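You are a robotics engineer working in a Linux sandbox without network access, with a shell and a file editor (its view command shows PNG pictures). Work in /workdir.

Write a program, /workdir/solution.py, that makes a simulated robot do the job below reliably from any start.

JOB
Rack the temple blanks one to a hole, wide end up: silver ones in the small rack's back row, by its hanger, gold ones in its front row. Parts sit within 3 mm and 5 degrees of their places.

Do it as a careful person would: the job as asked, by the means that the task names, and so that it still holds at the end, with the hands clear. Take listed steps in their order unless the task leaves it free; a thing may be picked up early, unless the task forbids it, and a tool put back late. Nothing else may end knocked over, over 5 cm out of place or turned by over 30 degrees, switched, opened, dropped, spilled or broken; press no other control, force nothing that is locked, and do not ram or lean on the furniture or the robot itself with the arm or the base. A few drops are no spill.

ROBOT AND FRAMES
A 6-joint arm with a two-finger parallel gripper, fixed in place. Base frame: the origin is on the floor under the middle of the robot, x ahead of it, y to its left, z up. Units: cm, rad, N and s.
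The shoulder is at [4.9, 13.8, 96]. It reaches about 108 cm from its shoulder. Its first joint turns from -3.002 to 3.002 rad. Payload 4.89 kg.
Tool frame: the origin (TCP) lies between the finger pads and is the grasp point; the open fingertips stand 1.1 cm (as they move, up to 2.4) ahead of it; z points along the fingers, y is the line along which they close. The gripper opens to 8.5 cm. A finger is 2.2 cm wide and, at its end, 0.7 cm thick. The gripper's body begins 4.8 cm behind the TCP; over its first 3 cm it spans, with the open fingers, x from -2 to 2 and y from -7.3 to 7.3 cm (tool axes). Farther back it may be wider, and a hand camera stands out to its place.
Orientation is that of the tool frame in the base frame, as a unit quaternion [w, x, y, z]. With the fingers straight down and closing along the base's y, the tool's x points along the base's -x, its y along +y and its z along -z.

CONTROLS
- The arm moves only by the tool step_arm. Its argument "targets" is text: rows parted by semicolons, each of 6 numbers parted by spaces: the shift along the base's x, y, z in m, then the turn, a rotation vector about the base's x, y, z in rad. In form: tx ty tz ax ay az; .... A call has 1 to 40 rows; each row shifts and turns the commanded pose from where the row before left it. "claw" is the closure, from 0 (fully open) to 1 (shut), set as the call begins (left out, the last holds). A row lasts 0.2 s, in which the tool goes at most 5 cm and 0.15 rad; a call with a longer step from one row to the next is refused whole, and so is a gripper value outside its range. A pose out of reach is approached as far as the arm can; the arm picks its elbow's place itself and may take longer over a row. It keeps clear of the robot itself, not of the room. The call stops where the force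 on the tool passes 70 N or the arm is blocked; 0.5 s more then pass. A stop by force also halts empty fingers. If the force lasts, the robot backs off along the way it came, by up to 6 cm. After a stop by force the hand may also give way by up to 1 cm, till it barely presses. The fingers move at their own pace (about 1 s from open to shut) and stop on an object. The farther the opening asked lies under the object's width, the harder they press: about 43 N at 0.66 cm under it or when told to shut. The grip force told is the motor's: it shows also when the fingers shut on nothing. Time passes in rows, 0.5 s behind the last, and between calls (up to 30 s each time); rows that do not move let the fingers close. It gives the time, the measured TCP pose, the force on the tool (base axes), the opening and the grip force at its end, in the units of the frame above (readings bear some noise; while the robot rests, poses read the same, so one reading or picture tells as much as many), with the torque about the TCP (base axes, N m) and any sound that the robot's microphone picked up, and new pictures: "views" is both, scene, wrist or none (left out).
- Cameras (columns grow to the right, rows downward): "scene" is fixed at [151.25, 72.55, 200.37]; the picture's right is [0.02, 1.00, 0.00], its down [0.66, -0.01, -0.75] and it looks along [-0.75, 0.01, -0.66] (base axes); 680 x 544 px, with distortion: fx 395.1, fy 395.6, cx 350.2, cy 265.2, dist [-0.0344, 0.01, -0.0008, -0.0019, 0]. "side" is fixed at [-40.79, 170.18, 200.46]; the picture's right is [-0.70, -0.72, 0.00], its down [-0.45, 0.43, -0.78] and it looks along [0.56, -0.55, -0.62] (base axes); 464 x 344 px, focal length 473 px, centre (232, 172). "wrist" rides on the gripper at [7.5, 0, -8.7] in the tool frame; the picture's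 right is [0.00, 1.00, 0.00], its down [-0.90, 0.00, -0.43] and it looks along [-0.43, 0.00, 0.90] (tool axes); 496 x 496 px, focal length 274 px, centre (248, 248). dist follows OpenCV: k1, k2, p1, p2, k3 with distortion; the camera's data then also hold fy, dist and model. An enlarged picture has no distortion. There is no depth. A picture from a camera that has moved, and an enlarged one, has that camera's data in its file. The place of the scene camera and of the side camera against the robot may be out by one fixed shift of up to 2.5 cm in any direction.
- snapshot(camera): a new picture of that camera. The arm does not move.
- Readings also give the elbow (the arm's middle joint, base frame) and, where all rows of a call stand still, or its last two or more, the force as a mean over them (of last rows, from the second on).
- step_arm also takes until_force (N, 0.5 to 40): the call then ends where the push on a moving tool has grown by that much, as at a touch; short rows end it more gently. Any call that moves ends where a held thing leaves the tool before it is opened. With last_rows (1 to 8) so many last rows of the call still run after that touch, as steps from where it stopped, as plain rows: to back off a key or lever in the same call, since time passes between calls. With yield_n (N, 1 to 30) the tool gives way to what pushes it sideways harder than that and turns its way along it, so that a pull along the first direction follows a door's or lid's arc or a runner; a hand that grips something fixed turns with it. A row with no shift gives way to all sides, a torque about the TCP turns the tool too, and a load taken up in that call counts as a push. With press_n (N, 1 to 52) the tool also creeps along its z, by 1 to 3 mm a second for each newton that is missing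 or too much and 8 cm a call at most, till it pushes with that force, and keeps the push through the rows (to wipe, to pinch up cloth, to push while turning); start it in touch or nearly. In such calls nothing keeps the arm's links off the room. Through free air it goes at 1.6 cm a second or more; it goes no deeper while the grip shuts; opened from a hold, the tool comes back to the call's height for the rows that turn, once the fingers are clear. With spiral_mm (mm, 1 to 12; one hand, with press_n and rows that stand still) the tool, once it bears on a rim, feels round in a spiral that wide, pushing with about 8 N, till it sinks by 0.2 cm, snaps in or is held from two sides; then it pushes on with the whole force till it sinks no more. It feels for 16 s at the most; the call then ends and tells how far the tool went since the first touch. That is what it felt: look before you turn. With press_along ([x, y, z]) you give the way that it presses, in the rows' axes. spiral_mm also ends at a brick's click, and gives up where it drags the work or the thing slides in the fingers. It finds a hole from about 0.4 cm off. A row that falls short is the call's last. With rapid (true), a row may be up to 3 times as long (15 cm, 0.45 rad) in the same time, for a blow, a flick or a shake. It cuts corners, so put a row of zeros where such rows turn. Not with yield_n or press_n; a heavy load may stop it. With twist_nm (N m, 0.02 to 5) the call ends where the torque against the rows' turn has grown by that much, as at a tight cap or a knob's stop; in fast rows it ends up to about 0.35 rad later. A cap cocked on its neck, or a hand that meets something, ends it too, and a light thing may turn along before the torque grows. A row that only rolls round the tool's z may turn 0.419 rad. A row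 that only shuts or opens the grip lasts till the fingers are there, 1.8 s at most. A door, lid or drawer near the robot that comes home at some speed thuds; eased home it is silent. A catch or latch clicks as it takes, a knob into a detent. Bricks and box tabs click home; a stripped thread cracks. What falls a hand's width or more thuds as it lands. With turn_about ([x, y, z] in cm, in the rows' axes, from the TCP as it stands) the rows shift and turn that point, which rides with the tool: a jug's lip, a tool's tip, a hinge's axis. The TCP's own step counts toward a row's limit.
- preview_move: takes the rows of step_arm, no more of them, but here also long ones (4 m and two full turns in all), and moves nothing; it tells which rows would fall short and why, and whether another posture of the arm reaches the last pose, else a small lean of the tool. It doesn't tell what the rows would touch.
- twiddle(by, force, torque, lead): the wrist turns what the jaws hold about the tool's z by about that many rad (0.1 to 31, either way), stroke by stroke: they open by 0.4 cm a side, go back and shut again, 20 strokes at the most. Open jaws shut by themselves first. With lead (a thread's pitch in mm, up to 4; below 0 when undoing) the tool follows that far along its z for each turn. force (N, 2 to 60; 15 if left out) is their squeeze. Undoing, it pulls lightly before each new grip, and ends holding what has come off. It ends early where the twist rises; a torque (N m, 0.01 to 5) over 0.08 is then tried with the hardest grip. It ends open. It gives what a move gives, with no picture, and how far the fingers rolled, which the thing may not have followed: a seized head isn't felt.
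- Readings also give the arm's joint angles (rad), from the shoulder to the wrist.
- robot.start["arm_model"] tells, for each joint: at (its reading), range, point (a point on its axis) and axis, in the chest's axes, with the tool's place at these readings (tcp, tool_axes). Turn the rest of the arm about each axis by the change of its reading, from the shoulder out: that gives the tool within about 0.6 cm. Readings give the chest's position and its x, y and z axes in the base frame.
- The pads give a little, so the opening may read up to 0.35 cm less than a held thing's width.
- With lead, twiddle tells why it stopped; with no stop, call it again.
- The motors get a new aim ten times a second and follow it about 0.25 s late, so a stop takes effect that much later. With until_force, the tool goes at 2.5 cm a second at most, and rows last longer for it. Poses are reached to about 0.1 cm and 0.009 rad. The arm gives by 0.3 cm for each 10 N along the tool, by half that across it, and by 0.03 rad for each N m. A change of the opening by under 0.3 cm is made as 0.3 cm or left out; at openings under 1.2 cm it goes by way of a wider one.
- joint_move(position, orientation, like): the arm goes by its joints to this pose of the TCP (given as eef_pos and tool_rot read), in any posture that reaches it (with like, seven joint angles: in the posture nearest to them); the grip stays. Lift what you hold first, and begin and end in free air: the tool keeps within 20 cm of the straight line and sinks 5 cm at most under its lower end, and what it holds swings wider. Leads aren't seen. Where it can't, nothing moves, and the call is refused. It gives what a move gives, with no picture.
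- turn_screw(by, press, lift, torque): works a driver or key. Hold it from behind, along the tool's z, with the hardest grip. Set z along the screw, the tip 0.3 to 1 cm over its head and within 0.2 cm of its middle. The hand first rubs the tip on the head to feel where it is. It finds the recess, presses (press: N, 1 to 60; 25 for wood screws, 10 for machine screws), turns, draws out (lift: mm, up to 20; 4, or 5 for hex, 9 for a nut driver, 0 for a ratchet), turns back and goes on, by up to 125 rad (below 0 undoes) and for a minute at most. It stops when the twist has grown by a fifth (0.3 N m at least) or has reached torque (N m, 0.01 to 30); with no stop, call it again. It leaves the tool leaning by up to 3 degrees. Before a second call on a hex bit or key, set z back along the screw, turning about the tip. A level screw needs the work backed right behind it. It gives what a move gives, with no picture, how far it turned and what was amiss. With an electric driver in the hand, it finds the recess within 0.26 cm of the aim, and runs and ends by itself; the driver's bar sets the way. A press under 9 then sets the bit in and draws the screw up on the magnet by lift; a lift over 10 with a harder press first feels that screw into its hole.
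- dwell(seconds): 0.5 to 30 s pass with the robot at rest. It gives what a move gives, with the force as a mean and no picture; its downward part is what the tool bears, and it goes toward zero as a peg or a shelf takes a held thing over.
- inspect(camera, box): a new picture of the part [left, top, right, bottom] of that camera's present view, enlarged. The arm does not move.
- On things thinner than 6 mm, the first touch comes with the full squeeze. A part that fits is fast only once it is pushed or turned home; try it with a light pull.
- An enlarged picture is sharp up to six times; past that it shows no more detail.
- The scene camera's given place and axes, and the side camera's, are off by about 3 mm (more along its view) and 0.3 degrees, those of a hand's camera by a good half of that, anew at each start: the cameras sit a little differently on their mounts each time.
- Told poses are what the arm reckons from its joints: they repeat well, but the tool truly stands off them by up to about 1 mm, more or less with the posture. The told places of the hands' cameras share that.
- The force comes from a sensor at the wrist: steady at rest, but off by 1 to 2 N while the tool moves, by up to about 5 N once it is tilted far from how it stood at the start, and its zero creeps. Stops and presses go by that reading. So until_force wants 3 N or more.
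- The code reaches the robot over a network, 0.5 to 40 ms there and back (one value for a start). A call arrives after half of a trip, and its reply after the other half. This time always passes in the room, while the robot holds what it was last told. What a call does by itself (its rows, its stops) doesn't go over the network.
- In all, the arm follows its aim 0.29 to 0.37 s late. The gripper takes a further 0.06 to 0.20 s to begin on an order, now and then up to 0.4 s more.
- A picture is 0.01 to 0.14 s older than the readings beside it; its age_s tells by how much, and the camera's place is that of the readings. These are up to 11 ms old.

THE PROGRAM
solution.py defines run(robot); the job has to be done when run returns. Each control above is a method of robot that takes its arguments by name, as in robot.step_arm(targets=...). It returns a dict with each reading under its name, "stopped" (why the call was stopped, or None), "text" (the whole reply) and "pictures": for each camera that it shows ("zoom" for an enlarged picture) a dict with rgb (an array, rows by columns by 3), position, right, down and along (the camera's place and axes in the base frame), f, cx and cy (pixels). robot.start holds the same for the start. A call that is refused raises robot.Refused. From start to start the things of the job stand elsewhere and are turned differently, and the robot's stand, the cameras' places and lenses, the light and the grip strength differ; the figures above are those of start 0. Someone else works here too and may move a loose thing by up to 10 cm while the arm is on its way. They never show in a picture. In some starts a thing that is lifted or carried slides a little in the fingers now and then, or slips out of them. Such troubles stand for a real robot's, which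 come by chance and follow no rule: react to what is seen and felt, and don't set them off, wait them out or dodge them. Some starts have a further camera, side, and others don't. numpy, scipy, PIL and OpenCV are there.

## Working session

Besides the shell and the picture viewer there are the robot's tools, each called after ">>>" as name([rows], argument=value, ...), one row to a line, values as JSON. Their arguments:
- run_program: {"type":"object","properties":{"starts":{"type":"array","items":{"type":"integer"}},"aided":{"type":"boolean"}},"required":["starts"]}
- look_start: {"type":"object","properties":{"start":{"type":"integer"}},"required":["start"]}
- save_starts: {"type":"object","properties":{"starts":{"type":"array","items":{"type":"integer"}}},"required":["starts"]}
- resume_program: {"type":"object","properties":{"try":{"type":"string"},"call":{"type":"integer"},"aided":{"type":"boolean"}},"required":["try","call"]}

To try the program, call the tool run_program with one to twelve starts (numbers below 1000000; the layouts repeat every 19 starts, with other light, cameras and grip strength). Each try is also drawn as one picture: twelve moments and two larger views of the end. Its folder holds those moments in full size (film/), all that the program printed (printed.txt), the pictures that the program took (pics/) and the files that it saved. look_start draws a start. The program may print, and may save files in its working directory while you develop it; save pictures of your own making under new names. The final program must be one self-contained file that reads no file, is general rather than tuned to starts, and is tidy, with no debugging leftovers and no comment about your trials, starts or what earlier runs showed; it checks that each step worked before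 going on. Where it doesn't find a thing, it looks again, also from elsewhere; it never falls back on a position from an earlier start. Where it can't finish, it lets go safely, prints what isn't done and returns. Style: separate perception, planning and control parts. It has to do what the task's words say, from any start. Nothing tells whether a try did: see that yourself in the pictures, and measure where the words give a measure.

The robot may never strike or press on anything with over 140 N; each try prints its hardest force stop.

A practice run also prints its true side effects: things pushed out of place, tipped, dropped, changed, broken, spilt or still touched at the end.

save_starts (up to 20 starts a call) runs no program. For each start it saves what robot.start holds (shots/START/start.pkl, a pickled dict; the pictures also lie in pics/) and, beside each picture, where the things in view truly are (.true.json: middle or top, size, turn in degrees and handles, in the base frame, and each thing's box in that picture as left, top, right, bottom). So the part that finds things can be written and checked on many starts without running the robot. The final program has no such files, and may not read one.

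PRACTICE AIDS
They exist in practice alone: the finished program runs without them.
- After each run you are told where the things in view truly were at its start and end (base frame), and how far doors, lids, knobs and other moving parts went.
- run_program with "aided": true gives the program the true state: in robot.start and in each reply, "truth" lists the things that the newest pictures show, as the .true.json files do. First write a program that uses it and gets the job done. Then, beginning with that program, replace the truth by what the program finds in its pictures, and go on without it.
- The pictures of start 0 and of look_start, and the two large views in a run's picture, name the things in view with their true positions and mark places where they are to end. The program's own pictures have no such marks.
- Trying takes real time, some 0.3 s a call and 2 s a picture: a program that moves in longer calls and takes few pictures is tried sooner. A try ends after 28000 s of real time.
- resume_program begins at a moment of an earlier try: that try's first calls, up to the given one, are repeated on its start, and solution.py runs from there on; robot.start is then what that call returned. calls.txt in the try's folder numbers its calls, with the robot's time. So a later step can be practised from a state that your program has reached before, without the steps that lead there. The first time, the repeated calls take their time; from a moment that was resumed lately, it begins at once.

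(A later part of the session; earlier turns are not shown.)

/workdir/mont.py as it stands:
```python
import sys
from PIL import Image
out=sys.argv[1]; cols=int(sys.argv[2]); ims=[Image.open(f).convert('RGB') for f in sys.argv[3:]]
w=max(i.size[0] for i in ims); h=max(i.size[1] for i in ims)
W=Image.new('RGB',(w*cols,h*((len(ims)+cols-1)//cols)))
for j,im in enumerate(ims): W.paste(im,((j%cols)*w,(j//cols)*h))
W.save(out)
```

>>> run_program(starts=[2,9,17,13,1,15], aided=true)

```text
start 2: the program ran to its end; ended at 21 s after 15 calls; force stops 0; side effects: none; picture: runs/006_start2/film.png
truly, at the start (base frame, cm): silver temple blank middle [42.8, 60.2, 78.1], turned -51.0 degrees; gold temple blank middle [44.4, 57.9, 78.1], turned -47.0 degrees; gold temple blank middle [46.8, 55.3, 78.1], turned -50.0 degrees; silver temple blank middle [49.0, 53.2, 78.1], turned -48.0 degrees; gold temple blank middle [50.8, 50.5, 78.1], turned -48.0 degrees; silver temple blank middle [53.3, 48.2, 78.1], turned -50.0 degrees; silver temple blank middle [55.1, 46.0, 78.1], turned -47.0 degrees; gold temple blank middle [76.4, 27.6, 78.1], turned -57.0 degrees; silver temple blank middle [77.9, 24.5, 78.1], turned -60.0 degrees; gold temple blank middle [79.6, 21.9, 78.1], turned -58.0 degrees; silver temple blank middle [81.4, 19.3, 78.1], turned -58.0 degrees; silver temple blank middle [82.9, 16.2, 78.1], turned -60.0 degrees; gold temple blank middle [84.6, 13.9, 78.1], turned -57.0 degrees; gold temple blank middle [86.4, 10.9, 78.1], turned -60.0 degrees; ribbed board middle [48.9, 53.0, 77.0], turned -49.0 degrees
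truly, at the end (base frame, cm): gold temple blank middle [46.8, 55.3, 78.1], turned -50.0 degrees; silver temple blank middle [49.0, 53.2, 78.1], turned -48.0 degrees; gold temple blank middle [50.8, 50.5, 78.1], turned -48.0 degrees; silver temple blank middle [53.3, 48.2, 78.1], turned -50.0 degrees; silver temple blank middle [55.1, 46.0, 78.1], turned -47.0 degrees; gold temple blank middle [76.4, 27.6, 78.1], turned -57.0 degrees; silver temple blank middle [77.9, 24.5, 78.1], turned -60.0 degrees; gold temple blank middle [79.6, 21.9, 78.1], turned -58.0 degrees; silver temple blank middle [81.4, 19.3, 78.1], turned -58.0 degrees; silver temple blank middle [82.9, 16.2, 78.1], turned -60.0 degrees; gold temple blank middle [84.6, 13.9, 78.1], turned -57.0 degrees; gold temple blank middle [86.4, 10.9, 78.1], turned -60.0 degrees; ribbed board middle [81.3, 19.2, 77.0], turned -59.0 degrees; small coating rack middle [71.2, 40.1, 91.2], turned -45.0 degrees
 w 8.48 0.1 None [0.059, 0.579, 0.0, 1.492, 2.234, 1.539, -0.169]
[{'name': 'silver temple blank', 'centre': [42.8, 60.2, 78.1], 'size': [0.8, 0.3, 10.4], 'yaw': -51.0, 'tilt': 90, 'foot_top_z': [77.9, 78.2]}, {'name': 'gold temple blank', 'centre': [44.4, 57.9, 78.1], 'size': [0.8, 0.3, 10.4], 'yaw': -47.0, 'tilt': 90, 'foot_top_z': [77.9, 78.2]}, {'name': 'gold temple blank', 'centre': [46.8, 55.3, 78.1], 'size': [0.8, 0.3, 10.4], 'yaw': -50.0, 'tilt': 90, 'foot_top_z': [77.9, 78.2]}, {'name': 'silver temple blank', 'centre': [49.0, 53.2, 78.1], 'size': [0.8, 0.3, 10.4], 'yaw': -48.0, 'tilt': 90, 'foot_top_z': [77.9, 78.2]}, {'name': 'gold temple blank', 'centre': [50.8, 50.5, 78.1], 'size': [0.8, 0.3, 10.4], 'yaw': -48.0, 'tilt': 90, 'foot_top_z': [77.9, 78.2]}, {'name': 'silver temple blank', 'centre': [53.3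, 48.2, 78.1], 'size': [0.8, 0.3, 10.4], 'yaw': -50.0, 'tilt': 90, 'foot_top_z': [77.9, 78.2]}, {'name': 'silver temple blank', 'centre': [55.1, 46.0, 78.1], 'size': [0.8, 0.3, 10.4], 'yaw': -47.0, 'tilt': 90, 'foot_top_z': [77.9, 78.2]}, {'name': 'gold temple blank', 'centre': [76.4, 27.6, 78.1], 'size': [0.8, 0.3, 10.4], 'yaw': -57.0, 'tilt': 90, 'foot_top_z': [77.9, 78.2]}, {'name': 'silver temple blank', 'centre': [77.9, 24.5, 78.1], 'size': [0.8, 0.3, 10.4], 'yaw': -60.0, 'tilt': 90, 'foot_top_z': [77.9, 78.2]}, {'name': 'gold temple blank', 'centre': [79.6, 21.9, 78.1], 'size': [0.8, 0.3, 10.4], 'yaw': -58.0, 'tilt': 90, 'foot_top_z': [77.9, 78.2]}, {'name': 'silver temple blank', 'centre': [81.4, 19.3, 78.1], 'size': [0.8, 0.3, 10.4], 'yaw': -58.0, 'tilt': 90, 'foot_top_z': [77.9, 78.2]}, {'name': 'silver temple blank', 'centre': [82.9, 16.2, 78.1], 'size': [0.8, 0.3, 10.4], 'yaw': -60.0, 'tilt': 90, 'foot_top_z': [77.9, 78.2]}, {'name': 'gold temple blank', 'centre': [84.6, 13.9, 78.1], 'size': [0.8, 0.3, 10.4], 'yaw': -57.0, 'tilt': 90, 'foot_top_z': [77.9, 78.2]}, {'name': 'gold temple blank', 'centre': [86.4, 10.9, 78.1], 'size': [0.8, 0.3, 10.4], 'yaw': -60.0, 'tilt': 90, 'foot_top_z': [77.9, 78.2]}, {'name': 'ribbed board', 'centre': [81.3, 19.2, 77.0], 'size': [23.0, 12.4, 2.0], 'yaw': -59.0, 'tilt': 0, 'foot_top_z': [76.0, 78.0]}, {'name': 'small coating rack', 'centre': [71.2, 40.1, 91.2], 'size': [15.2, 13.5, 30.5], 'yaw': -45.0, 'tilt': 0, 'foot_top_z': [76.0, 106.5]}]
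 21.2 at [ 70.83  12.74 104.  ] err [0.03  0.045 0.   ] [ 0.152  0.085 -0.19 ] F [0.4, -0.6, -0.2] w 8.48 0.2 None [-0.028, 0.309, 0.0, 1.527, 1.995, 1.525, -0.255]

start 9: the program ran to its end; ended at 16 s after 9 calls; force stops 0; side effects: none; picture: runs/006_start9/film.png
truly, at the start (base frame, cm): silver temple blank middle [38.6, 66.1, 78.1], turned -72.0 degrees; gold temple blank middle [39.3, 63.3, 78.1], turned -68.0 degrees; gold temple blank middle [40.5, 60.0, 78.1], turned -72.0 degrees; silver temple blank middle [41.7, 57.3, 78.1], turned -70.0 degrees; gold temple blank middle [42.5, 54.1, 78.1], turned -70.0 degrees; silver temple blank middle [43.9, 51.0, 78.1], turned -72.0 degrees; silver temple blank middle [44.8, 48.3, 78.1], turned -68.0 degrees; gold temple blank middle [69.1, 33.0, 78.1], turned -31.0 degrees; silver temple blank middle [71.8, 30.8, 78.1], turned -34.0 degrees; gold temple blank middle [74.4, 29.3, 78.1], turned -33.0 degrees; silver temple blank middle [77.2, 27.7, 78.1], turned -32.0 degrees; silver temple blank middle [79.9, 25.5, 78.1], turned -35.0 degrees; gold temple blank middle [82.4, 24.2, 78.1], turned -31.0 degrees; gold temple blank middle [85.4, 22.3, 78.1], turned -35.0 degrees; small coating rack middle [64.2, 47.2, 91.2], turned -45.0 degrees; ribbed board middle [41.6, 57.2, 77.0], turned -70.0 degrees
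truly, at the end (base frame, cm): silver temple blank middle [38.6, 66.1, 78.1], turned -72.0 degrees; gold temple blank middle [39.3, 63.3, 78.1], turned -68.0 degrees; gold temple blank middle [40.5, 60.0, 78.1], turned -72.0 degrees; silver temple blank middle [41.7, 57.3, 78.1], turned -70.0 degrees; gold temple blank middle [42.5, 54.1, 78.1], turned -70.0 degrees; silver temple blank middle [43.9, 51.0, 78.1], turned -72.0 degrees; silver temple blank middle [44.8, 48.3, 78.1], turned -68.0 degrees; gold temple blank middle [69.1, 33.0, 78.1], turned -31.0 degrees; silver temple blank middle [71.8, 30.8, 78.1], turned -34.0 degrees; gold temple blank middle [74.4, 29.3, 78.1], turned -33.0 degrees; silver temple blank middle [77.2, 27.7, 78.1], turned -32.0 degrees; silver temple blank middle [79.9, 25.5, 78.1], turned -35.0 degrees; gold temple blank middle [82.4, 24.2, 78.1], turned -31.0 degrees; gold temple blank middle [85.4, 22.3, 78.1], turned -35.0 degrees; ribbed board middle [77.2, 27.5, 77.0], turned -33.0 degrees; small coating rack middle [64.2, 47.2, 91.2], turned -45.0 degrees
 w 8.51 0.0 None [0.176, 0.648, 0.0, 1.377, 2.189, 1.546, -0.157]
[{'name': 'silver temple blank', 'centre': [38.6, 66.1, 78.1], 'size': [0.8, 0.3, 10.4], 'yaw': -72.0, 'tilt': 90, 'foot_top_z': [77.9, 78.2]}, {'name': 'gold temple blank', 'centre': [39.3, 63.3, 78.1], 'size': [0.8, 0.3, 10.4], 'yaw': -68.0, 'tilt': 90, 'foot_top_z': [77.9, 78.2]}, {'name': 'gold temple blank', 'centre': [40.5, 60.0, 78.1], 'size': [0.8, 0.3, 10.4], 'yaw': -72.0, 'tilt': 90, 'foot_top_z': [77.9, 78.2]}, {'name': 'silver temple blank', 'centre': [41.7, 57.3, 78.1], 'size': [0.8, 0.3, 10.4], 'yaw': -70.0, 'tilt': 90, 'foot_top_z': [77.9, 78.2]}, {'name': 'gold temple blank', 'centre': [42.5, 54.1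, 78.1], 'size': [0.8, 0.3, 10.4], 'yaw': -70.0, 'tilt': 90, 'foot_top_z': [77.9, 78.2]}, {'name': 'silver temple blank', 'centre': [43.9, 51.0, 78.1], 'size': [0.8, 0.3, 10.4], 'yaw': -72.0, 'tilt': 90, 'foot_top_z': [77.9, 78.2]}, {'name': 'silver temple blank', 'centre': [44.8, 48.3, 78.1], 'size': [0.8, 0.3, 10.4], 'yaw': -68.0, 'tilt': 90, 'foot_top_z': [77.9, 78.2]}, {'name': 'gold temple blank', 'centre': [69.1, 33.0, 78.1], 'size': [0.8, 0.3, 10.4], 'yaw': -31.0, 'tilt': 90, 'foot_top_z': [77.9, 78.2]}, {'name': 'silver temple blank', 'centre': [71.8, 30.8, 78.1], 'size': [0.8, 0.3, 10.4], 'yaw': -34.0, 'tilt': 90, 'foot_top_z': [77.9, 78.2]}, {'name': 'gold temple blank', 'centre': [74.4, 29.3, 78.1], 'size': [0.8, 0.3, 10.4], 'yaw': -33.0, 'tilt': 90, 'foot_top_z': [77.9, 78.2]}, {'name': 'silver temple blank', 'centre': [77.2, 27.7, 78.1], 'size': [0.8, 0.3, 10.4], 'yaw': -32.0, 'tilt': 90, 'foot_top_z': [77.9, 78.2]}, {'name': 'silver temple blank', 'centre': [79.9, 25.5, 78.1], 'size': [0.8, 0.3, 10.4], 'yaw': -35.0, 'tilt': 90, 'foot_top_z': [77.9, 78.2]}, {'name': 'gold temple blank', 'centre': [82.4, 24.2, 78.1], 'size': [0.8, 0.3, 10.4], 'yaw': -31.0, 'tilt': 90, 'foot_top_z': [77.9, 78.2]}, {'name': 'gold temple blank', 'centre': [85.4, 22.3, 78.1], 'size': [0.8, 0.3, 10.4], 'yaw': -35.0, 'tilt': 90, 'foot_top_z': [77.9, 78.2]}, {'name': 'ribbed board', 'centre': [77.2, 27.5, 77.0], 'size': [23.0, 12.4, 2.0], 'yaw': -33.0, 'tilt': 0, 'foot_top_z': [76.0, 78.0]}, {'name': 'small coating rack', 'centre': [64.2, 47.2, 91.2], 'size': [15.2, 13.5, 30.5], 'yaw': -45.0, 'tilt': 0, 'foot_top_z': [76.0, 106.5]}]
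 15.7 at [ 72.06  20.63 103.99] err [ 0.013 -0.02  -0.01 ] [-0.084 -0.14   0.127] F [0.3, 0.4, -0.4] w 8.51 0.0 None [0.094, 0.382, 0.0, 1.426, 1.97, 1.534, -0.239]

start 17: the program ran to its end; ended at 16 s after 9 calls; force stops 0; side effects: none; picture: runs/006_start17/film.png
truly, at the start (base frame, cm): silver temple blank middle [43.4, 79.9, 78.1], turned -69.0 degrees; gold temple blank middle [44.2, 77.2, 78.1], turned -65.0 degrees; gold temple blank middle [45.7, 74.0, 78.1], turned -68.0 degrees; silver temple blank middle [47.1, 71.3, 78.1], turned -66.0 degrees; gold temple blank middle [48.0, 68.2, 78.1], turned -66.0 degrees; silver temple blank middle [49.6, 65.2, 78.1], turned -68.0 degrees; silver temple blank middle [50.7, 62.6, 78.1], turned -65.0 degrees; gold temple blank middle [73.6, 47.3, 78.1], turned -36.0 degrees; silver temple blank middle [76.1, 44.8, 78.1], turned -40.0 degrees; gold temple blank middle [78.6, 43.0, 78.1], turned -38.0 degrees; silver temple blank middle [81.2, 41.2, 78.1], turned -37.0 degrees; silver temple blank middle [83.7, 38.8, 78.1], turned -40.0 degrees; gold temple blank middle [86.1, 37.3, 78.1], turned -36.0 degrees; gold temple blank middle [88.8, 35.0, 78.1], turned -40.0 degrees
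truly, at the end (base frame, cm): silver temple blank middle [43.4, 79.9, 78.1], turned -69.0 degrees; gold temple blank middle [44.2, 77.2, 78.1], turned -65.0 degrees; gold temple blank middle [45.7, 74.0, 78.1], turned -68.0 degrees; silver temple blank middle [47.1, 71.3, 78.1], turned -66.0 degrees; gold temple blank middle [48.0, 68.2, 78.1], turned -66.0 degrees; silver temple blank middle [49.6, 65.2, 78.1], turned -68.0 degrees; silver temple blank middle [50.7, 62.6, 78.1], turned -65.0 degrees; gold temple blank middle [73.6, 47.3, 78.1], turned -36.0 degrees; silver temple blank middle [76.1, 44.8, 78.1], turned -40.0 degrees; gold temple blank middle [78.6, 43.0, 78.1], turned -38.0 degrees; silver temple blank middle [81.2, 41.2, 78.1], turned -37.0 degrees; silver temple blank middle [83.7, 38.8, 78.1], turned -40.0 degrees; gold temple blank middle [86.1, 37.3, 78.1], turned -36.0 degrees; gold temple blank middle [88.8, 35.0, 78.1], turned -40.0 degrees; ribbed board middle [81.2, 41.0, 77.0], turned -38.0 degrees; small coating rack middle [71.2, 61.3, 91.2], turned -45.0 degrees
 8.53 0.0 None [0.302, 0.848, 0.0, 1.018, 2.032, 1.555, -0.126]
[{'name': 'silver temple blank', 'centre': [43.4, 79.9, 78.1], 'size': [0.8, 0.3, 10.4], 'yaw': -69.0, 'tilt': 90, 'foot_top_z': [77.9, 78.2]}, {'name': 'gold temple blank', 'centre': [44.2, 77.2, 78.1], 'size': [0.8, 0.3, 10.4], 'yaw': -65.0, 'tilt': 90, 'foot_top_z': [77.9, 78.2]}, {'name': 'gold temple blank', 'centre': [45.7, 74.0, 78.1], 'size': [0.8, 0.3, 10.4], 'yaw': -68.0, 'tilt': 90, 'foot_top_z': [77.9, 78.2]}, {'name': 'silver temple blank', 'centre': [47.1, 71.3, 78.1], 'size': [0.8, 0.3, 10.4], 'yaw': -66.0, 'tilt': 90, 'foot_top_z': [77.9, 78.2]}, {'name': 'gold temple blank', 'centre': [48.0, 68.2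, 78.1], 'size': [0.8, 0.3, 10.4], 'yaw': -66.0, 'tilt': 90, 'foot_top_z': [77.9, 78.2]}, {'name': 'silver temple blank', 'centre': [49.6, 65.2, 78.1], 'size': [0.8, 0.3, 10.4], 'yaw': -68.0, 'tilt': 90, 'foot_top_z': [77.9, 78.2]}, {'name': 'silver temple blank', 'centre': [50.7, 62.6, 78.1], 'size': [0.8, 0.3, 10.4], 'yaw': -65.0, 'tilt': 90, 'foot_top_z': [77.9, 78.2]}, {'name': 'gold temple blank', 'centre': [73.6, 47.3, 78.1], 'size': [0.8, 0.3, 10.4], 'yaw': -36.0, 'tilt': 90, 'foot_top_z': [77.9, 78.2]}, {'name': 'silver temple blank', 'centre': [76.1, 44.8, 78.1], 'size': [0.8, 0.3, 10.4], 'yaw': -40.0, 'tilt': 90, 'foot_top_z': [77.9, 78.2]}, {'name': 'gold temple blank', 'centre': [78.6, 43.0, 78.1], 'size': [0.8, 0.3, 10.4], 'yaw': -38.0, 'tilt': 90, 'foot_top_z': [77.9, 78.2]}, {'name': 'silver temple blank', 'centre': [81.2, 41.2, 78.1], 'size': [0.8, 0.3, 10.4], 'yaw': -37.0, 'tilt': 90, 'foot_top_z': [77.9, 78.2]}, {'name': 'silver temple blank', 'centre': [83.7, 38.8, 78.1], 'size': [0.8, 0.3, 10.4], 'yaw': -40.0, 'tilt': 90, 'foot_top_z': [77.9, 78.2]}, {'name': 'gold temple blank', 'centre': [86.1, 37.3, 78.1], 'size': [0.8, 0.3, 10.4], 'yaw': -36.0, 'tilt': 90, 'foot_top_z': [77.9, 78.2]}, {'name': 'gold temple blank', 'centre': [88.8, 35.0, 78.1], 'size': [0.8, 0.3, 10.4], 'yaw': -40.0, 'tilt': 90, 'foot_top_z': [77.9, 78.2]}, {'name': 'ribbed board', 'centre': [81.2, 41.0, 77.0], 'size': [23.0, 12.4, 2.0], 'yaw': -38.0, 'tilt': 0, 'foot_top_z': [76.0, 78.0]}, {'name': 'small coating rack', 'centre': [71.2, 61.3, 91.2], 'size': [15.2, 13.5, 30.5], 'yaw': -45.0, 'tilt': 0, 'foot_top_z': [76.0, 106.5]}]
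 16.1 at [ 76.29  31.57 104.03] err [-0.043 -0.025  0.03 ] [-0.065  0.239  0.205] F [0.6, -0.2, -0.5] w 8.53 0.1 None [0.236, 0.578, 0.0, 1.129, 1.866, 1.536, -0.199]

start 13: the program ran to its end; ended at 16 s after 9 calls; force stops 0; side effects: none; picture: runs/006_start13/film.png
truly, at the start (base frame, cm): silver temple blank middle [37.7, 60.2, 78.1], turned -33.0 degrees; gold temple blank middle [39.9, 58.5, 78.1], turned -29.0 degrees; gold temple blank middle [43.0, 56.7, 78.1], turned -33.0 degrees; silver temple blank middle [45.7, 55.3, 78.1], turned -31.0 degrees; gold temple blank middle [48.2, 53.4, 78.1], turned -31.0 degrees; silver temple blank middle [51.3, 51.9, 78.1], turned -33.0 degrees; silver temple blank middle [53.7, 50.4, 78.1], turned -29.0 degrees; gold temple blank middle [74.6, 32.8, 78.1], turned -53.0 degrees; silver temple blank middle [76.3, 29.8, 78.1], turned -56.0 degrees; gold temple blank middle [78.2, 27.3, 78.1], turned -54.0 degrees; silver temple blank middle [80.2, 24.9, 78.1], turned -54.0 degrees; silver temple blank middle [81.9, 21.9, 78.1], turned -56.0 degrees; gold temple blank middle [83.8, 19.7, 78.1], turned -53.0 degrees; gold temple blank middle [85.8, 16.8, 78.1], turned -56.0 degrees; ribbed board middle [80.1, 24.7, 77.0], turned -55.0 degrees; small coating rack middle [67.7, 43.7, 91.2], turned -45.0 degrees
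truly, at the end (base frame, cm): silver temple blank middle [37.7, 60.2, 78.1], turned -33.0 degrees; gold temple blank middle [39.9, 58.5, 78.1], turned -29.0 degrees; gold temple blank middle [43.0, 56.7, 78.1], turned -33.0 degrees; silver temple blank middle [45.7, 55.3, 78.1], turned -31.0 degrees; gold temple blank middle [48.2, 53.4, 78.1], turned -31.0 degrees; silver temple blank middle [51.3, 51.9, 78.1], turned -33.0 degrees; silver temple blank middle [53.7, 50.4, 78.1], turned -29.0 degrees; gold temple blank middle [74.6, 32.8, 78.1], turned -53.0 degrees; silver temple blank middle [76.3, 29.8, 78.1], turned -56.0 degrees; gold temple blank middle [78.2, 27.3, 78.1], turned -54.0 degrees; silver temple blank middle [80.2, 24.9, 78.1], turned -54.0 degrees; silver temple blank middle [81.9, 21.9, 78.1], turned -56.0 degrees; gold temple blank middle [83.8, 19.7, 78.1], turned -53.0 degrees; gold temple blank middle [85.8, 16.8, 78.1], turned -56.0 degrees; ribbed board middle [80.1, 24.7, 77.0], turned -55.0 degrees; small coating rack middle [67.7, 43.7, 91.2], turned -45.0 degrees
 0.3] w 8.52 0.0 None [0.098, 0.574, 0.0, 1.501, 2.239, 1.536, -0.175]
[{'name': 'silver temple blank', 'centre': [37.7, 60.2, 78.1], 'size': [0.8, 0.3, 10.4], 'yaw': -33.0, 'tilt': 90, 'foot_top_z': [77.9, 78.2]}, {'name': 'gold temple blank', 'centre': [39.9, 58.5, 78.1], 'size': [0.8, 0.3, 10.4], 'yaw': -29.0, 'tilt': 90, 'foot_top_z': [77.9, 78.2]}, {'name': 'gold temple blank', 'centre': [43.0, 56.7, 78.1], 'size': [0.8, 0.3, 10.4], 'yaw': -33.0, 'tilt': 90, 'foot_top_z': [77.9, 78.2]}, {'name': 'silver temple blank', 'centre': [45.7, 55.3, 78.1], 'size': [0.8, 0.3, 10.4], 'yaw': -31.0, 'tilt': 90, 'foot_top_z': [77.9, 78.2]}, {'name': 'gold temple blank', 'centre': [48.2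, 53.4, 78.1], 'size': [0.8, 0.3, 10.4], 'yaw': -31.0, 'tilt': 90, 'foot_top_z': [77.9, 78.2]}, {'name': 'silver temple blank', 'centre': [51.3, 51.9, 78.1], 'size': [0.8, 0.3, 10.4], 'yaw': -33.0, 'tilt': 90, 'foot_top_z': [77.9, 78.2]}, {'name': 'silver temple blank', 'centre': [53.7, 50.4, 78.1], 'size': [0.8, 0.3, 10.4], 'yaw': -29.0, 'tilt': 90, 'foot_top_z': [77.9, 78.2]}, {'name': 'gold temple blank', 'centre': [74.6, 32.8, 78.1], 'size': [0.8, 0.3, 10.4], 'yaw': -53.0, 'tilt': 90, 'foot_top_z': [77.9, 78.2]}, {'name': 'silver temple blank', 'centre': [76.3, 29.8, 78.1], 'size': [0.8, 0.3, 10.4], 'yaw': -56.0, 'tilt': 90, 'foot_top_z': [77.9, 78.2]}, {'name': 'gold temple blank', 'centre': [78.2, 27.3, 78.1], 'size': [0.8, 0.3, 10.4], 'yaw': -54.0, 'tilt': 90, 'foot_top_z': [77.9, 78.2]}, {'name': 'silver temple blank', 'centre': [80.2, 24.9, 78.1], 'size': [0.8, 0.3, 10.4], 'yaw': -54.0, 'tilt': 90, 'foot_top_z': [77.9, 78.2]}, {'name': 'silver temple blank', 'centre': [81.9, 21.9, 78.1], 'size': [0.8, 0.3, 10.4], 'yaw': -56.0, 'tilt': 90, 'foot_top_z': [77.9, 78.2]}, {'name': 'gold temple blank', 'centre': [83.8, 19.7, 78.1], 'size': [0.8, 0.3, 10.4], 'yaw': -53.0, 'tilt': 90, 'foot_top_z': [77.9, 78.2]}, {'name': 'gold temple blank', 'centre': [85.8, 16.8, 78.1], 'size': [0.8, 0.3, 10.4], 'yaw': -56.0, 'tilt': 90, 'foot_top_z': [77.9, 78.2]}, {'name': 'ribbed board', 'centre': [80.1, 24.7, 77.0], 'size': [23.0, 12.4, 2.0], 'yaw': -55.0, 'tilt': 0, 'foot_top_z': [76.0, 78.0]}, {'name': 'small coating rack', 'centre': [67.7, 43.7, 91.2], 'size': [15.2, 13.5, 30.5], 'yaw': -45.0, 'tilt': 0, 'foot_top_z': [76.0, 106.5]}]
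 16.1 at [ 70.34  15.11 104.  ] err [0.051 0.018 0.   ] [-0.048  0.272 -0.28 ] F [0.3, 0.2, 0.2] w 8.52 0.1 None [0.01, 0.311, 0.0, 1.524, 1.99, 1.531, -0.253]

start 1: the program ran to its end; ended at 16 s after 9 calls; force stops 0; side effects: none; picture: runs/006_start1/film.png
truly, at the start (base frame, cm): silver temple blank middle [34.5, 79.9, 78.1], turned -27.0 degrees; gold temple blank middle [36.9, 78.4, 78.1], turned -23.0 degrees; gold temple blank middle [40.1, 77.0, 78.1], turned -27.0 degrees; silver temple blank middle [42.9, 75.9, 78.1], turned -25.0 degrees; gold temple blank middle [45.7, 74.2, 78.1], turned -25.0 degrees; silver temple blank middle [48.9, 73.0, 78.1], turned -27.0 degrees; silver temple blank middle [51.4, 71.7, 78.1], turned -23.0 degrees; gold temple blank middle [72.3, 53.2, 78.1], turned -48.0 degrees; silver temple blank middle [74.3, 50.3, 78.1], turned -51.0 degrees; gold temple blank middle [76.4, 48.0, 78.1], turned -50.0 degrees; silver temple blank middle [78.5, 45.8, 78.1], turned -49.0 degrees; silver temple blank middle [80.5, 42.9, 78.1], turned -52.0 degrees; gold temple blank middle [82.5, 40.9, 78.1], turned -48.0 degrees; gold temple blank middle [84.8, 38.1, 78.1], turned -52.0 degrees
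truly, at the end (base frame, cm): silver temple blank middle [34.5, 79.9, 78.1], turned -27.0 degrees; gold temple blank middle [36.9, 78.4, 78.1], turned -23.0 degrees; gold temple blank middle [40.1, 77.0, 78.1], turned -27.0 degrees; silver temple blank middle [42.9, 75.9, 78.1], turned -25.0 degrees; gold temple blank middle [45.7, 74.2, 78.1], turned -25.0 degrees; silver temple blank middle [48.9, 73.0, 78.1], turned -27.0 degrees; silver temple blank middle [51.4, 71.7, 78.1], turned -23.0 degrees; gold temple blank middle [72.3, 53.2, 78.1], turned -48.0 degrees; silver temple blank middle [74.3, 50.3, 78.1], turned -51.0 degrees; gold temple blank middle [76.4, 48.0, 78.1], turned -50.0 degrees; silver temple blank middle [78.5, 45.8, 78.1], turned -49.0 degrees; silver temple blank middle [80.5, 42.9, 78.1], turned -52.0 degrees; gold temple blank middle [82.5, 40.9, 78.1], turned -48.0 degrees; gold temple blank middle [84.8, 38.1, 78.1], turned -52.0 degrees; ribbed board middle [78.5, 45.6, 77.0], turned -50.0 degrees; small coating rack middle [64.2, 61.3, 91.2], turned -45.0 degrees
w 8.52 0.1 None [0.384, 0.77, 0.0, 1.161, 2.096, 1.55, -0.136]
[{'name': 'silver temple blank', 'centre': [34.5, 79.9, 78.1], 'size': [0.8, 0.3, 10.4], 'yaw': -27.0, 'tilt': 90, 'foot_top_z': [77.9, 78.2]}, {'name': 'gold temple blank', 'centre': [36.9, 78.4, 78.1], 'size': [0.8, 0.3, 10.4], 'yaw': -23.0, 'tilt': 90, 'foot_top_z': [77.9, 78.2]}, {'name': 'gold temple blank', 'centre': [40.1, 77.0, 78.1], 'size': [0.8, 0.3, 10.4], 'yaw': -27.0, 'tilt': 90, 'foot_top_z': [77.9, 78.2]}, {'name': 'silver temple blank', 'centre': [42.9, 75.9, 78.1], 'size': [0.8, 0.3, 10.4], 'yaw': -25.0, 'tilt': 90, 'foot_top_z': [77.9, 78.2]}, {'name': 'gold temple blank', 'centre': [45.7, 74.2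, 78.1], 'size': [0.8, 0.3, 10.4], 'yaw': -25.0, 'tilt': 90, 'foot_top_z': [77.9, 78.2]}, {'name': 'silver temple blank', 'centre': [48.9, 73.0, 78.1], 'size': [0.8, 0.3, 10.4], 'yaw': -27.0, 'tilt': 90, 'foot_top_z': [77.9, 78.2]}, {'name': 'silver temple blank', 'centre': [51.4, 71.7, 78.1], 'size': [0.8, 0.3, 10.4], 'yaw': -23.0, 'tilt': 90, 'foot_top_z': [77.9, 78.2]}, {'name': 'gold temple blank', 'centre': [72.3, 53.2, 78.1], 'size': [0.8, 0.3, 10.4], 'yaw': -48.0, 'tilt': 90, 'foot_top_z': [77.9, 78.2]}, {'name': 'silver temple blank', 'centre': [74.3, 50.3, 78.1], 'size': [0.8, 0.3, 10.4], 'yaw': -51.0, 'tilt': 90, 'foot_top_z': [77.9, 78.2]}, {'name': 'gold temple blank', 'centre': [76.4, 48.0, 78.1], 'size': [0.8, 0.3, 10.4], 'yaw': -50.0, 'tilt': 90, 'foot_top_z': [77.9, 78.2]}, {'name': 'silver temple blank', 'centre': [78.5, 45.8, 78.1], 'size': [0.8, 0.3, 10.4], 'yaw': -49.0, 'tilt': 90, 'foot_top_z': [77.9, 78.2]}, {'name': 'silver temple blank', 'centre': [80.5, 42.9, 78.1], 'size': [0.8, 0.3, 10.4], 'yaw': -52.0, 'tilt': 90, 'foot_top_z': [77.9, 78.2]}, {'name': 'gold temple blank', 'centre': [82.5, 40.9, 78.1], 'size': [0.8, 0.3, 10.4], 'yaw': -48.0, 'tilt': 90, 'foot_top_z': [77.9, 78.2]}, {'name': 'gold temple blank', 'centre': [84.8, 38.1, 78.1], 'size': [0.8, 0.3, 10.4], 'yaw': -52.0, 'tilt': 90, 'foot_top_z': [77.9, 78.2]}, {'name': 'ribbed board', 'centre': [78.5, 45.6, 77.0], 'size': [23.0, 12.4, 2.0], 'yaw': -50.0, 'tilt': 0, 'foot_top_z': [76.0, 78.0]}, {'name': 'small coating rack', 'centre': [64.2, 61.3, 91.2], 'size': [15.2, 13.5, 30.5], 'yaw': -45.0, 'tilt': 0, 'foot_top_z': [76.0, 106.5]}]
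 16.0 at [ 69.75  36.88 104.  ] err [-0.055 -0.02   0.   ] [-0.029 -0.087  0.096] F [-0.2, -0.2, -0.4] w 8.52 0.1 None [0.332, 0.489, 0.0, 1.269, 1.922, 1.541, -0.187]

start 15: the program ran to its end; ended at 15 s after 9 calls; force stops 0; side effects: none; picture: runs/006_start15/film.png
truly, at the start (base frame, cm): silver temple blank middle [32.7, 63.3, 78.1], turned -40.0 degrees; gold temple blank middle [34.7, 61.3, 78.1], turned -36.0 degrees; gold temple blank middle [37.6, 59.2, 78.1], turned -40.0 degrees; silver temple blank middle [40.0, 57.4, 78.1], turned -38.0 degrees; gold temple blank middle [42.3, 55.2, 78.1], turned -38.0 degrees; silver temple blank middle [45.2, 53.3, 78.1], turned -40.0 degrees; silver temple blank middle [47.4, 51.5, 78.1], turned -36.0 degrees; gold temple blank middle [67.0, 30.4, 78.1], turned -29.0 degrees; silver temple blank middle [69.8, 28.3, 78.1], turned -32.0 degrees; gold temple blank middle [72.5, 26.8, 78.1], turned -31.0 degrees; silver temple blank middle [75.2, 25.4, 78.1], turned -30.0 degrees; silver temple blank middle [78.0, 23.3, 78.1], turned -33.0 degrees; gold temple blank middle [80.6, 22.1, 78.1], turned -29.0 degrees; gold temple blank middle [83.6, 20.2, 78.1], turned -33.0 degrees; small coating rack middle [64.2, 47.2, 91.2], turned -45.0 degrees; ribbed board middle [75.2, 25.2, 77.0], turned -31.0 degrees
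truly, at the end (base frame, cm): silver temple blank middle [32.7, 63.3, 78.1], turned -40.0 degrees; gold temple blank middle [34.7, 61.3, 78.1], turned -36.0 degrees; gold temple blank middle [37.6, 59.2, 78.1], turned -40.0 degrees; silver temple blank middle [40.0, 57.4, 78.1], turned -38.0 degrees; gold temple blank middle [42.3, 55.2, 78.1], turned -38.0 degrees; silver temple blank middle [45.2, 53.3, 78.1], turned -40.0 degrees; silver temple blank middle [47.4, 51.5, 78.1], turned -36.0 degrees; gold temple blank middle [67.0, 30.4, 78.1], turned -29.0 degrees; silver temple blank middle [69.8, 28.3, 78.1], turned -32.0 degrees; gold temple blank middle [72.5, 26.8, 78.1], turned -31.0 degrees; silver temple blank middle [75.2, 25.4, 78.1], turned -30.0 degrees; silver temple blank middle [78.0, 23.3, 78.1], turned -33.0 degrees; gold temple blank middle [80.6, 22.1, 78.1], turned -29.0 degrees; gold temple blank middle [83.6, 20.2, 78.1], turned -33.0 degrees; ribbed board middle [75.2, 25.2, 77.0], turned -31.0 degrees; small coating rack middle [64.2, 47.2, 91.2], turned -45.0 degrees
w 8.51 0.1 None [0.134, 0.48, 0.0, 1.655, 2.299, 1.539, -0.18]
[{'name': 'silver temple blank', 'centre': [32.7, 63.3, 78.1], 'size': [0.8, 0.3, 10.4], 'yaw': -40.0, 'tilt': 90, 'foot_top_z': [77.9, 78.2]}, {'name': 'gold temple blank', 'centre': [34.7, 61.3, 78.1], 'size': [0.8, 0.3, 10.4], 'yaw': -36.0, 'tilt': 90, 'foot_top_z': [77.9, 78.2]}, {'name': 'gold temple blank', 'centre': [37.6, 59.2, 78.1], 'size': [0.8, 0.3, 10.4], 'yaw': -40.0, 'tilt': 90, 'foot_top_z': [77.9, 78.2]}, {'name': 'silver temple blank', 'centre': [40.0, 57.4, 78.1], 'size': [0.8, 0.3, 10.4], 'yaw': -38.0, 'tilt': 90, 'foot_top_z': [77.9, 78.2]}, {'name': 'gold temple blank', 'centre': [42.3, 55.2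, 78.1], 'size': [0.8, 0.3, 10.4], 'yaw': -38.0, 'tilt': 90, 'foot_top_z': [77.9, 78.2]}, {'name': 'silver temple blank', 'centre': [45.2, 53.3, 78.1], 'size': [0.8, 0.3, 10.4], 'yaw': -40.0, 'tilt': 90, 'foot_top_z': [77.9, 78.2]}, {'name': 'silver temple blank', 'centre': [47.4, 51.5, 78.1], 'size': [0.8, 0.3, 10.4], 'yaw': -36.0, 'tilt': 90, 'foot_top_z': [77.9, 78.2]}, {'name': 'gold temple blank', 'centre': [67.0, 30.4, 78.1], 'size': [0.8, 0.3, 10.4], 'yaw': -29.0, 'tilt': 90, 'foot_top_z': [77.9, 78.2]}, {'name': 'silver temple blank', 'centre': [69.8, 28.3, 78.1], 'size': [0.8, 0.3, 10.4], 'yaw': -32.0, 'tilt': 90, 'foot_top_z': [77.9, 78.2]}, {'name': 'gold temple blank', 'centre': [72.5, 26.8, 78.1], 'size': [0.8, 0.3, 10.4], 'yaw': -31.0, 'tilt': 90, 'foot_top_z': [77.9, 78.2]}, {'name': 'silver temple blank', 'centre': [75.2, 25.4, 78.1], 'size': [0.8, 0.3, 10.4], 'yaw': -30.0, 'tilt': 90, 'foot_top_z': [77.9, 78.2]}, {'name': 'silver temple blank', 'centre': [78.0, 23.3, 78.1], 'size': [0.8, 0.3, 10.4], 'yaw': -33.0, 'tilt': 90, 'foot_top_z': [77.9, 78.2]}, {'name': 'gold temple blank', 'centre': [80.6, 22.1, 78.1], 'size': [0.8, 0.3, 10.4], 'yaw': -29.0, 'tilt': 90, 'foot_top_z': [77.9, 78.2]}, {'name': 'gold temple blank', 'centre': [83.6, 20.2, 78.1], 'size': [0.8, 0.3, 10.4], 'yaw': -33.0, 'tilt': 90, 'foot_top_z': [77.9, 78.2]}, {'name': 'ribbed board', 'centre': [75.2, 25.2, 77.0], 'size': [23.0, 12.4, 2.0], 'yaw': -31.0, 'tilt': 0, 'foot_top_z': [76.0, 78.0]}, {'name': 'small coating rack', 'centre': [64.2, 47.2, 91.2], 'size': [15.2, 13.5, 30.5], 'yaw': -45.0, 'tilt': 0, 'foot_top_z': [76.0, 106.5]}]
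 14.8 at [ 64.68  17.   104.01] err [-0.003 -0.033  0.01 ] [ 0.137  0.041 -0.42 ] F [-0.1, -0.2, -0.4] w 8.51 0.1 None [0.042, 0.194, 0.0, 1.674, 2.026, 1.525, -0.264]
```

```bash
cd /workdir; ls -d runs/*; ls -la --time-style=full-iso runs/*/film.png | tail -6; python3 mont.py tmp/a.png 2 $(ls runs/*_start2/pics/*zoom.png | head -4)
```

```text
runs/002_start1
runs/003_start0
runs/004_start7
runs/005_start7
runs/006_start1
runs/006_start13
runs/006_start15
runs/006_start17
runs/006_start2
runs/006_start9
-rw-r--r-- 1 agent agent 1055437 1970-01-01 00:00:00.000000000 +0000 runs/006_start1/film.png
-rw-r--r-- 1 agent agent 1090257 1970-01-01 00:00:00.000000000 +0000 runs/006_start13/film.png
-rw-r--r-- 1 agent agent 1106426 1970-01-01 00:00:00.000000000 +0000 runs/006_start15/film.png
-rw-r--r-- 1 agent agent 1017483 1970-01-01 00:00:00.000000000 +0000 runs/006_start17/film.png
-rw-r--r-- 1 agent agent 1099782 1970-01-01 00:00:00.000000000 +0000 runs/006_start2/film.png
-rw-r--r-- 1 agent agent  947185 1970-01-01 00:00:00.000000000 +0000 runs/006_start9/film.png
```

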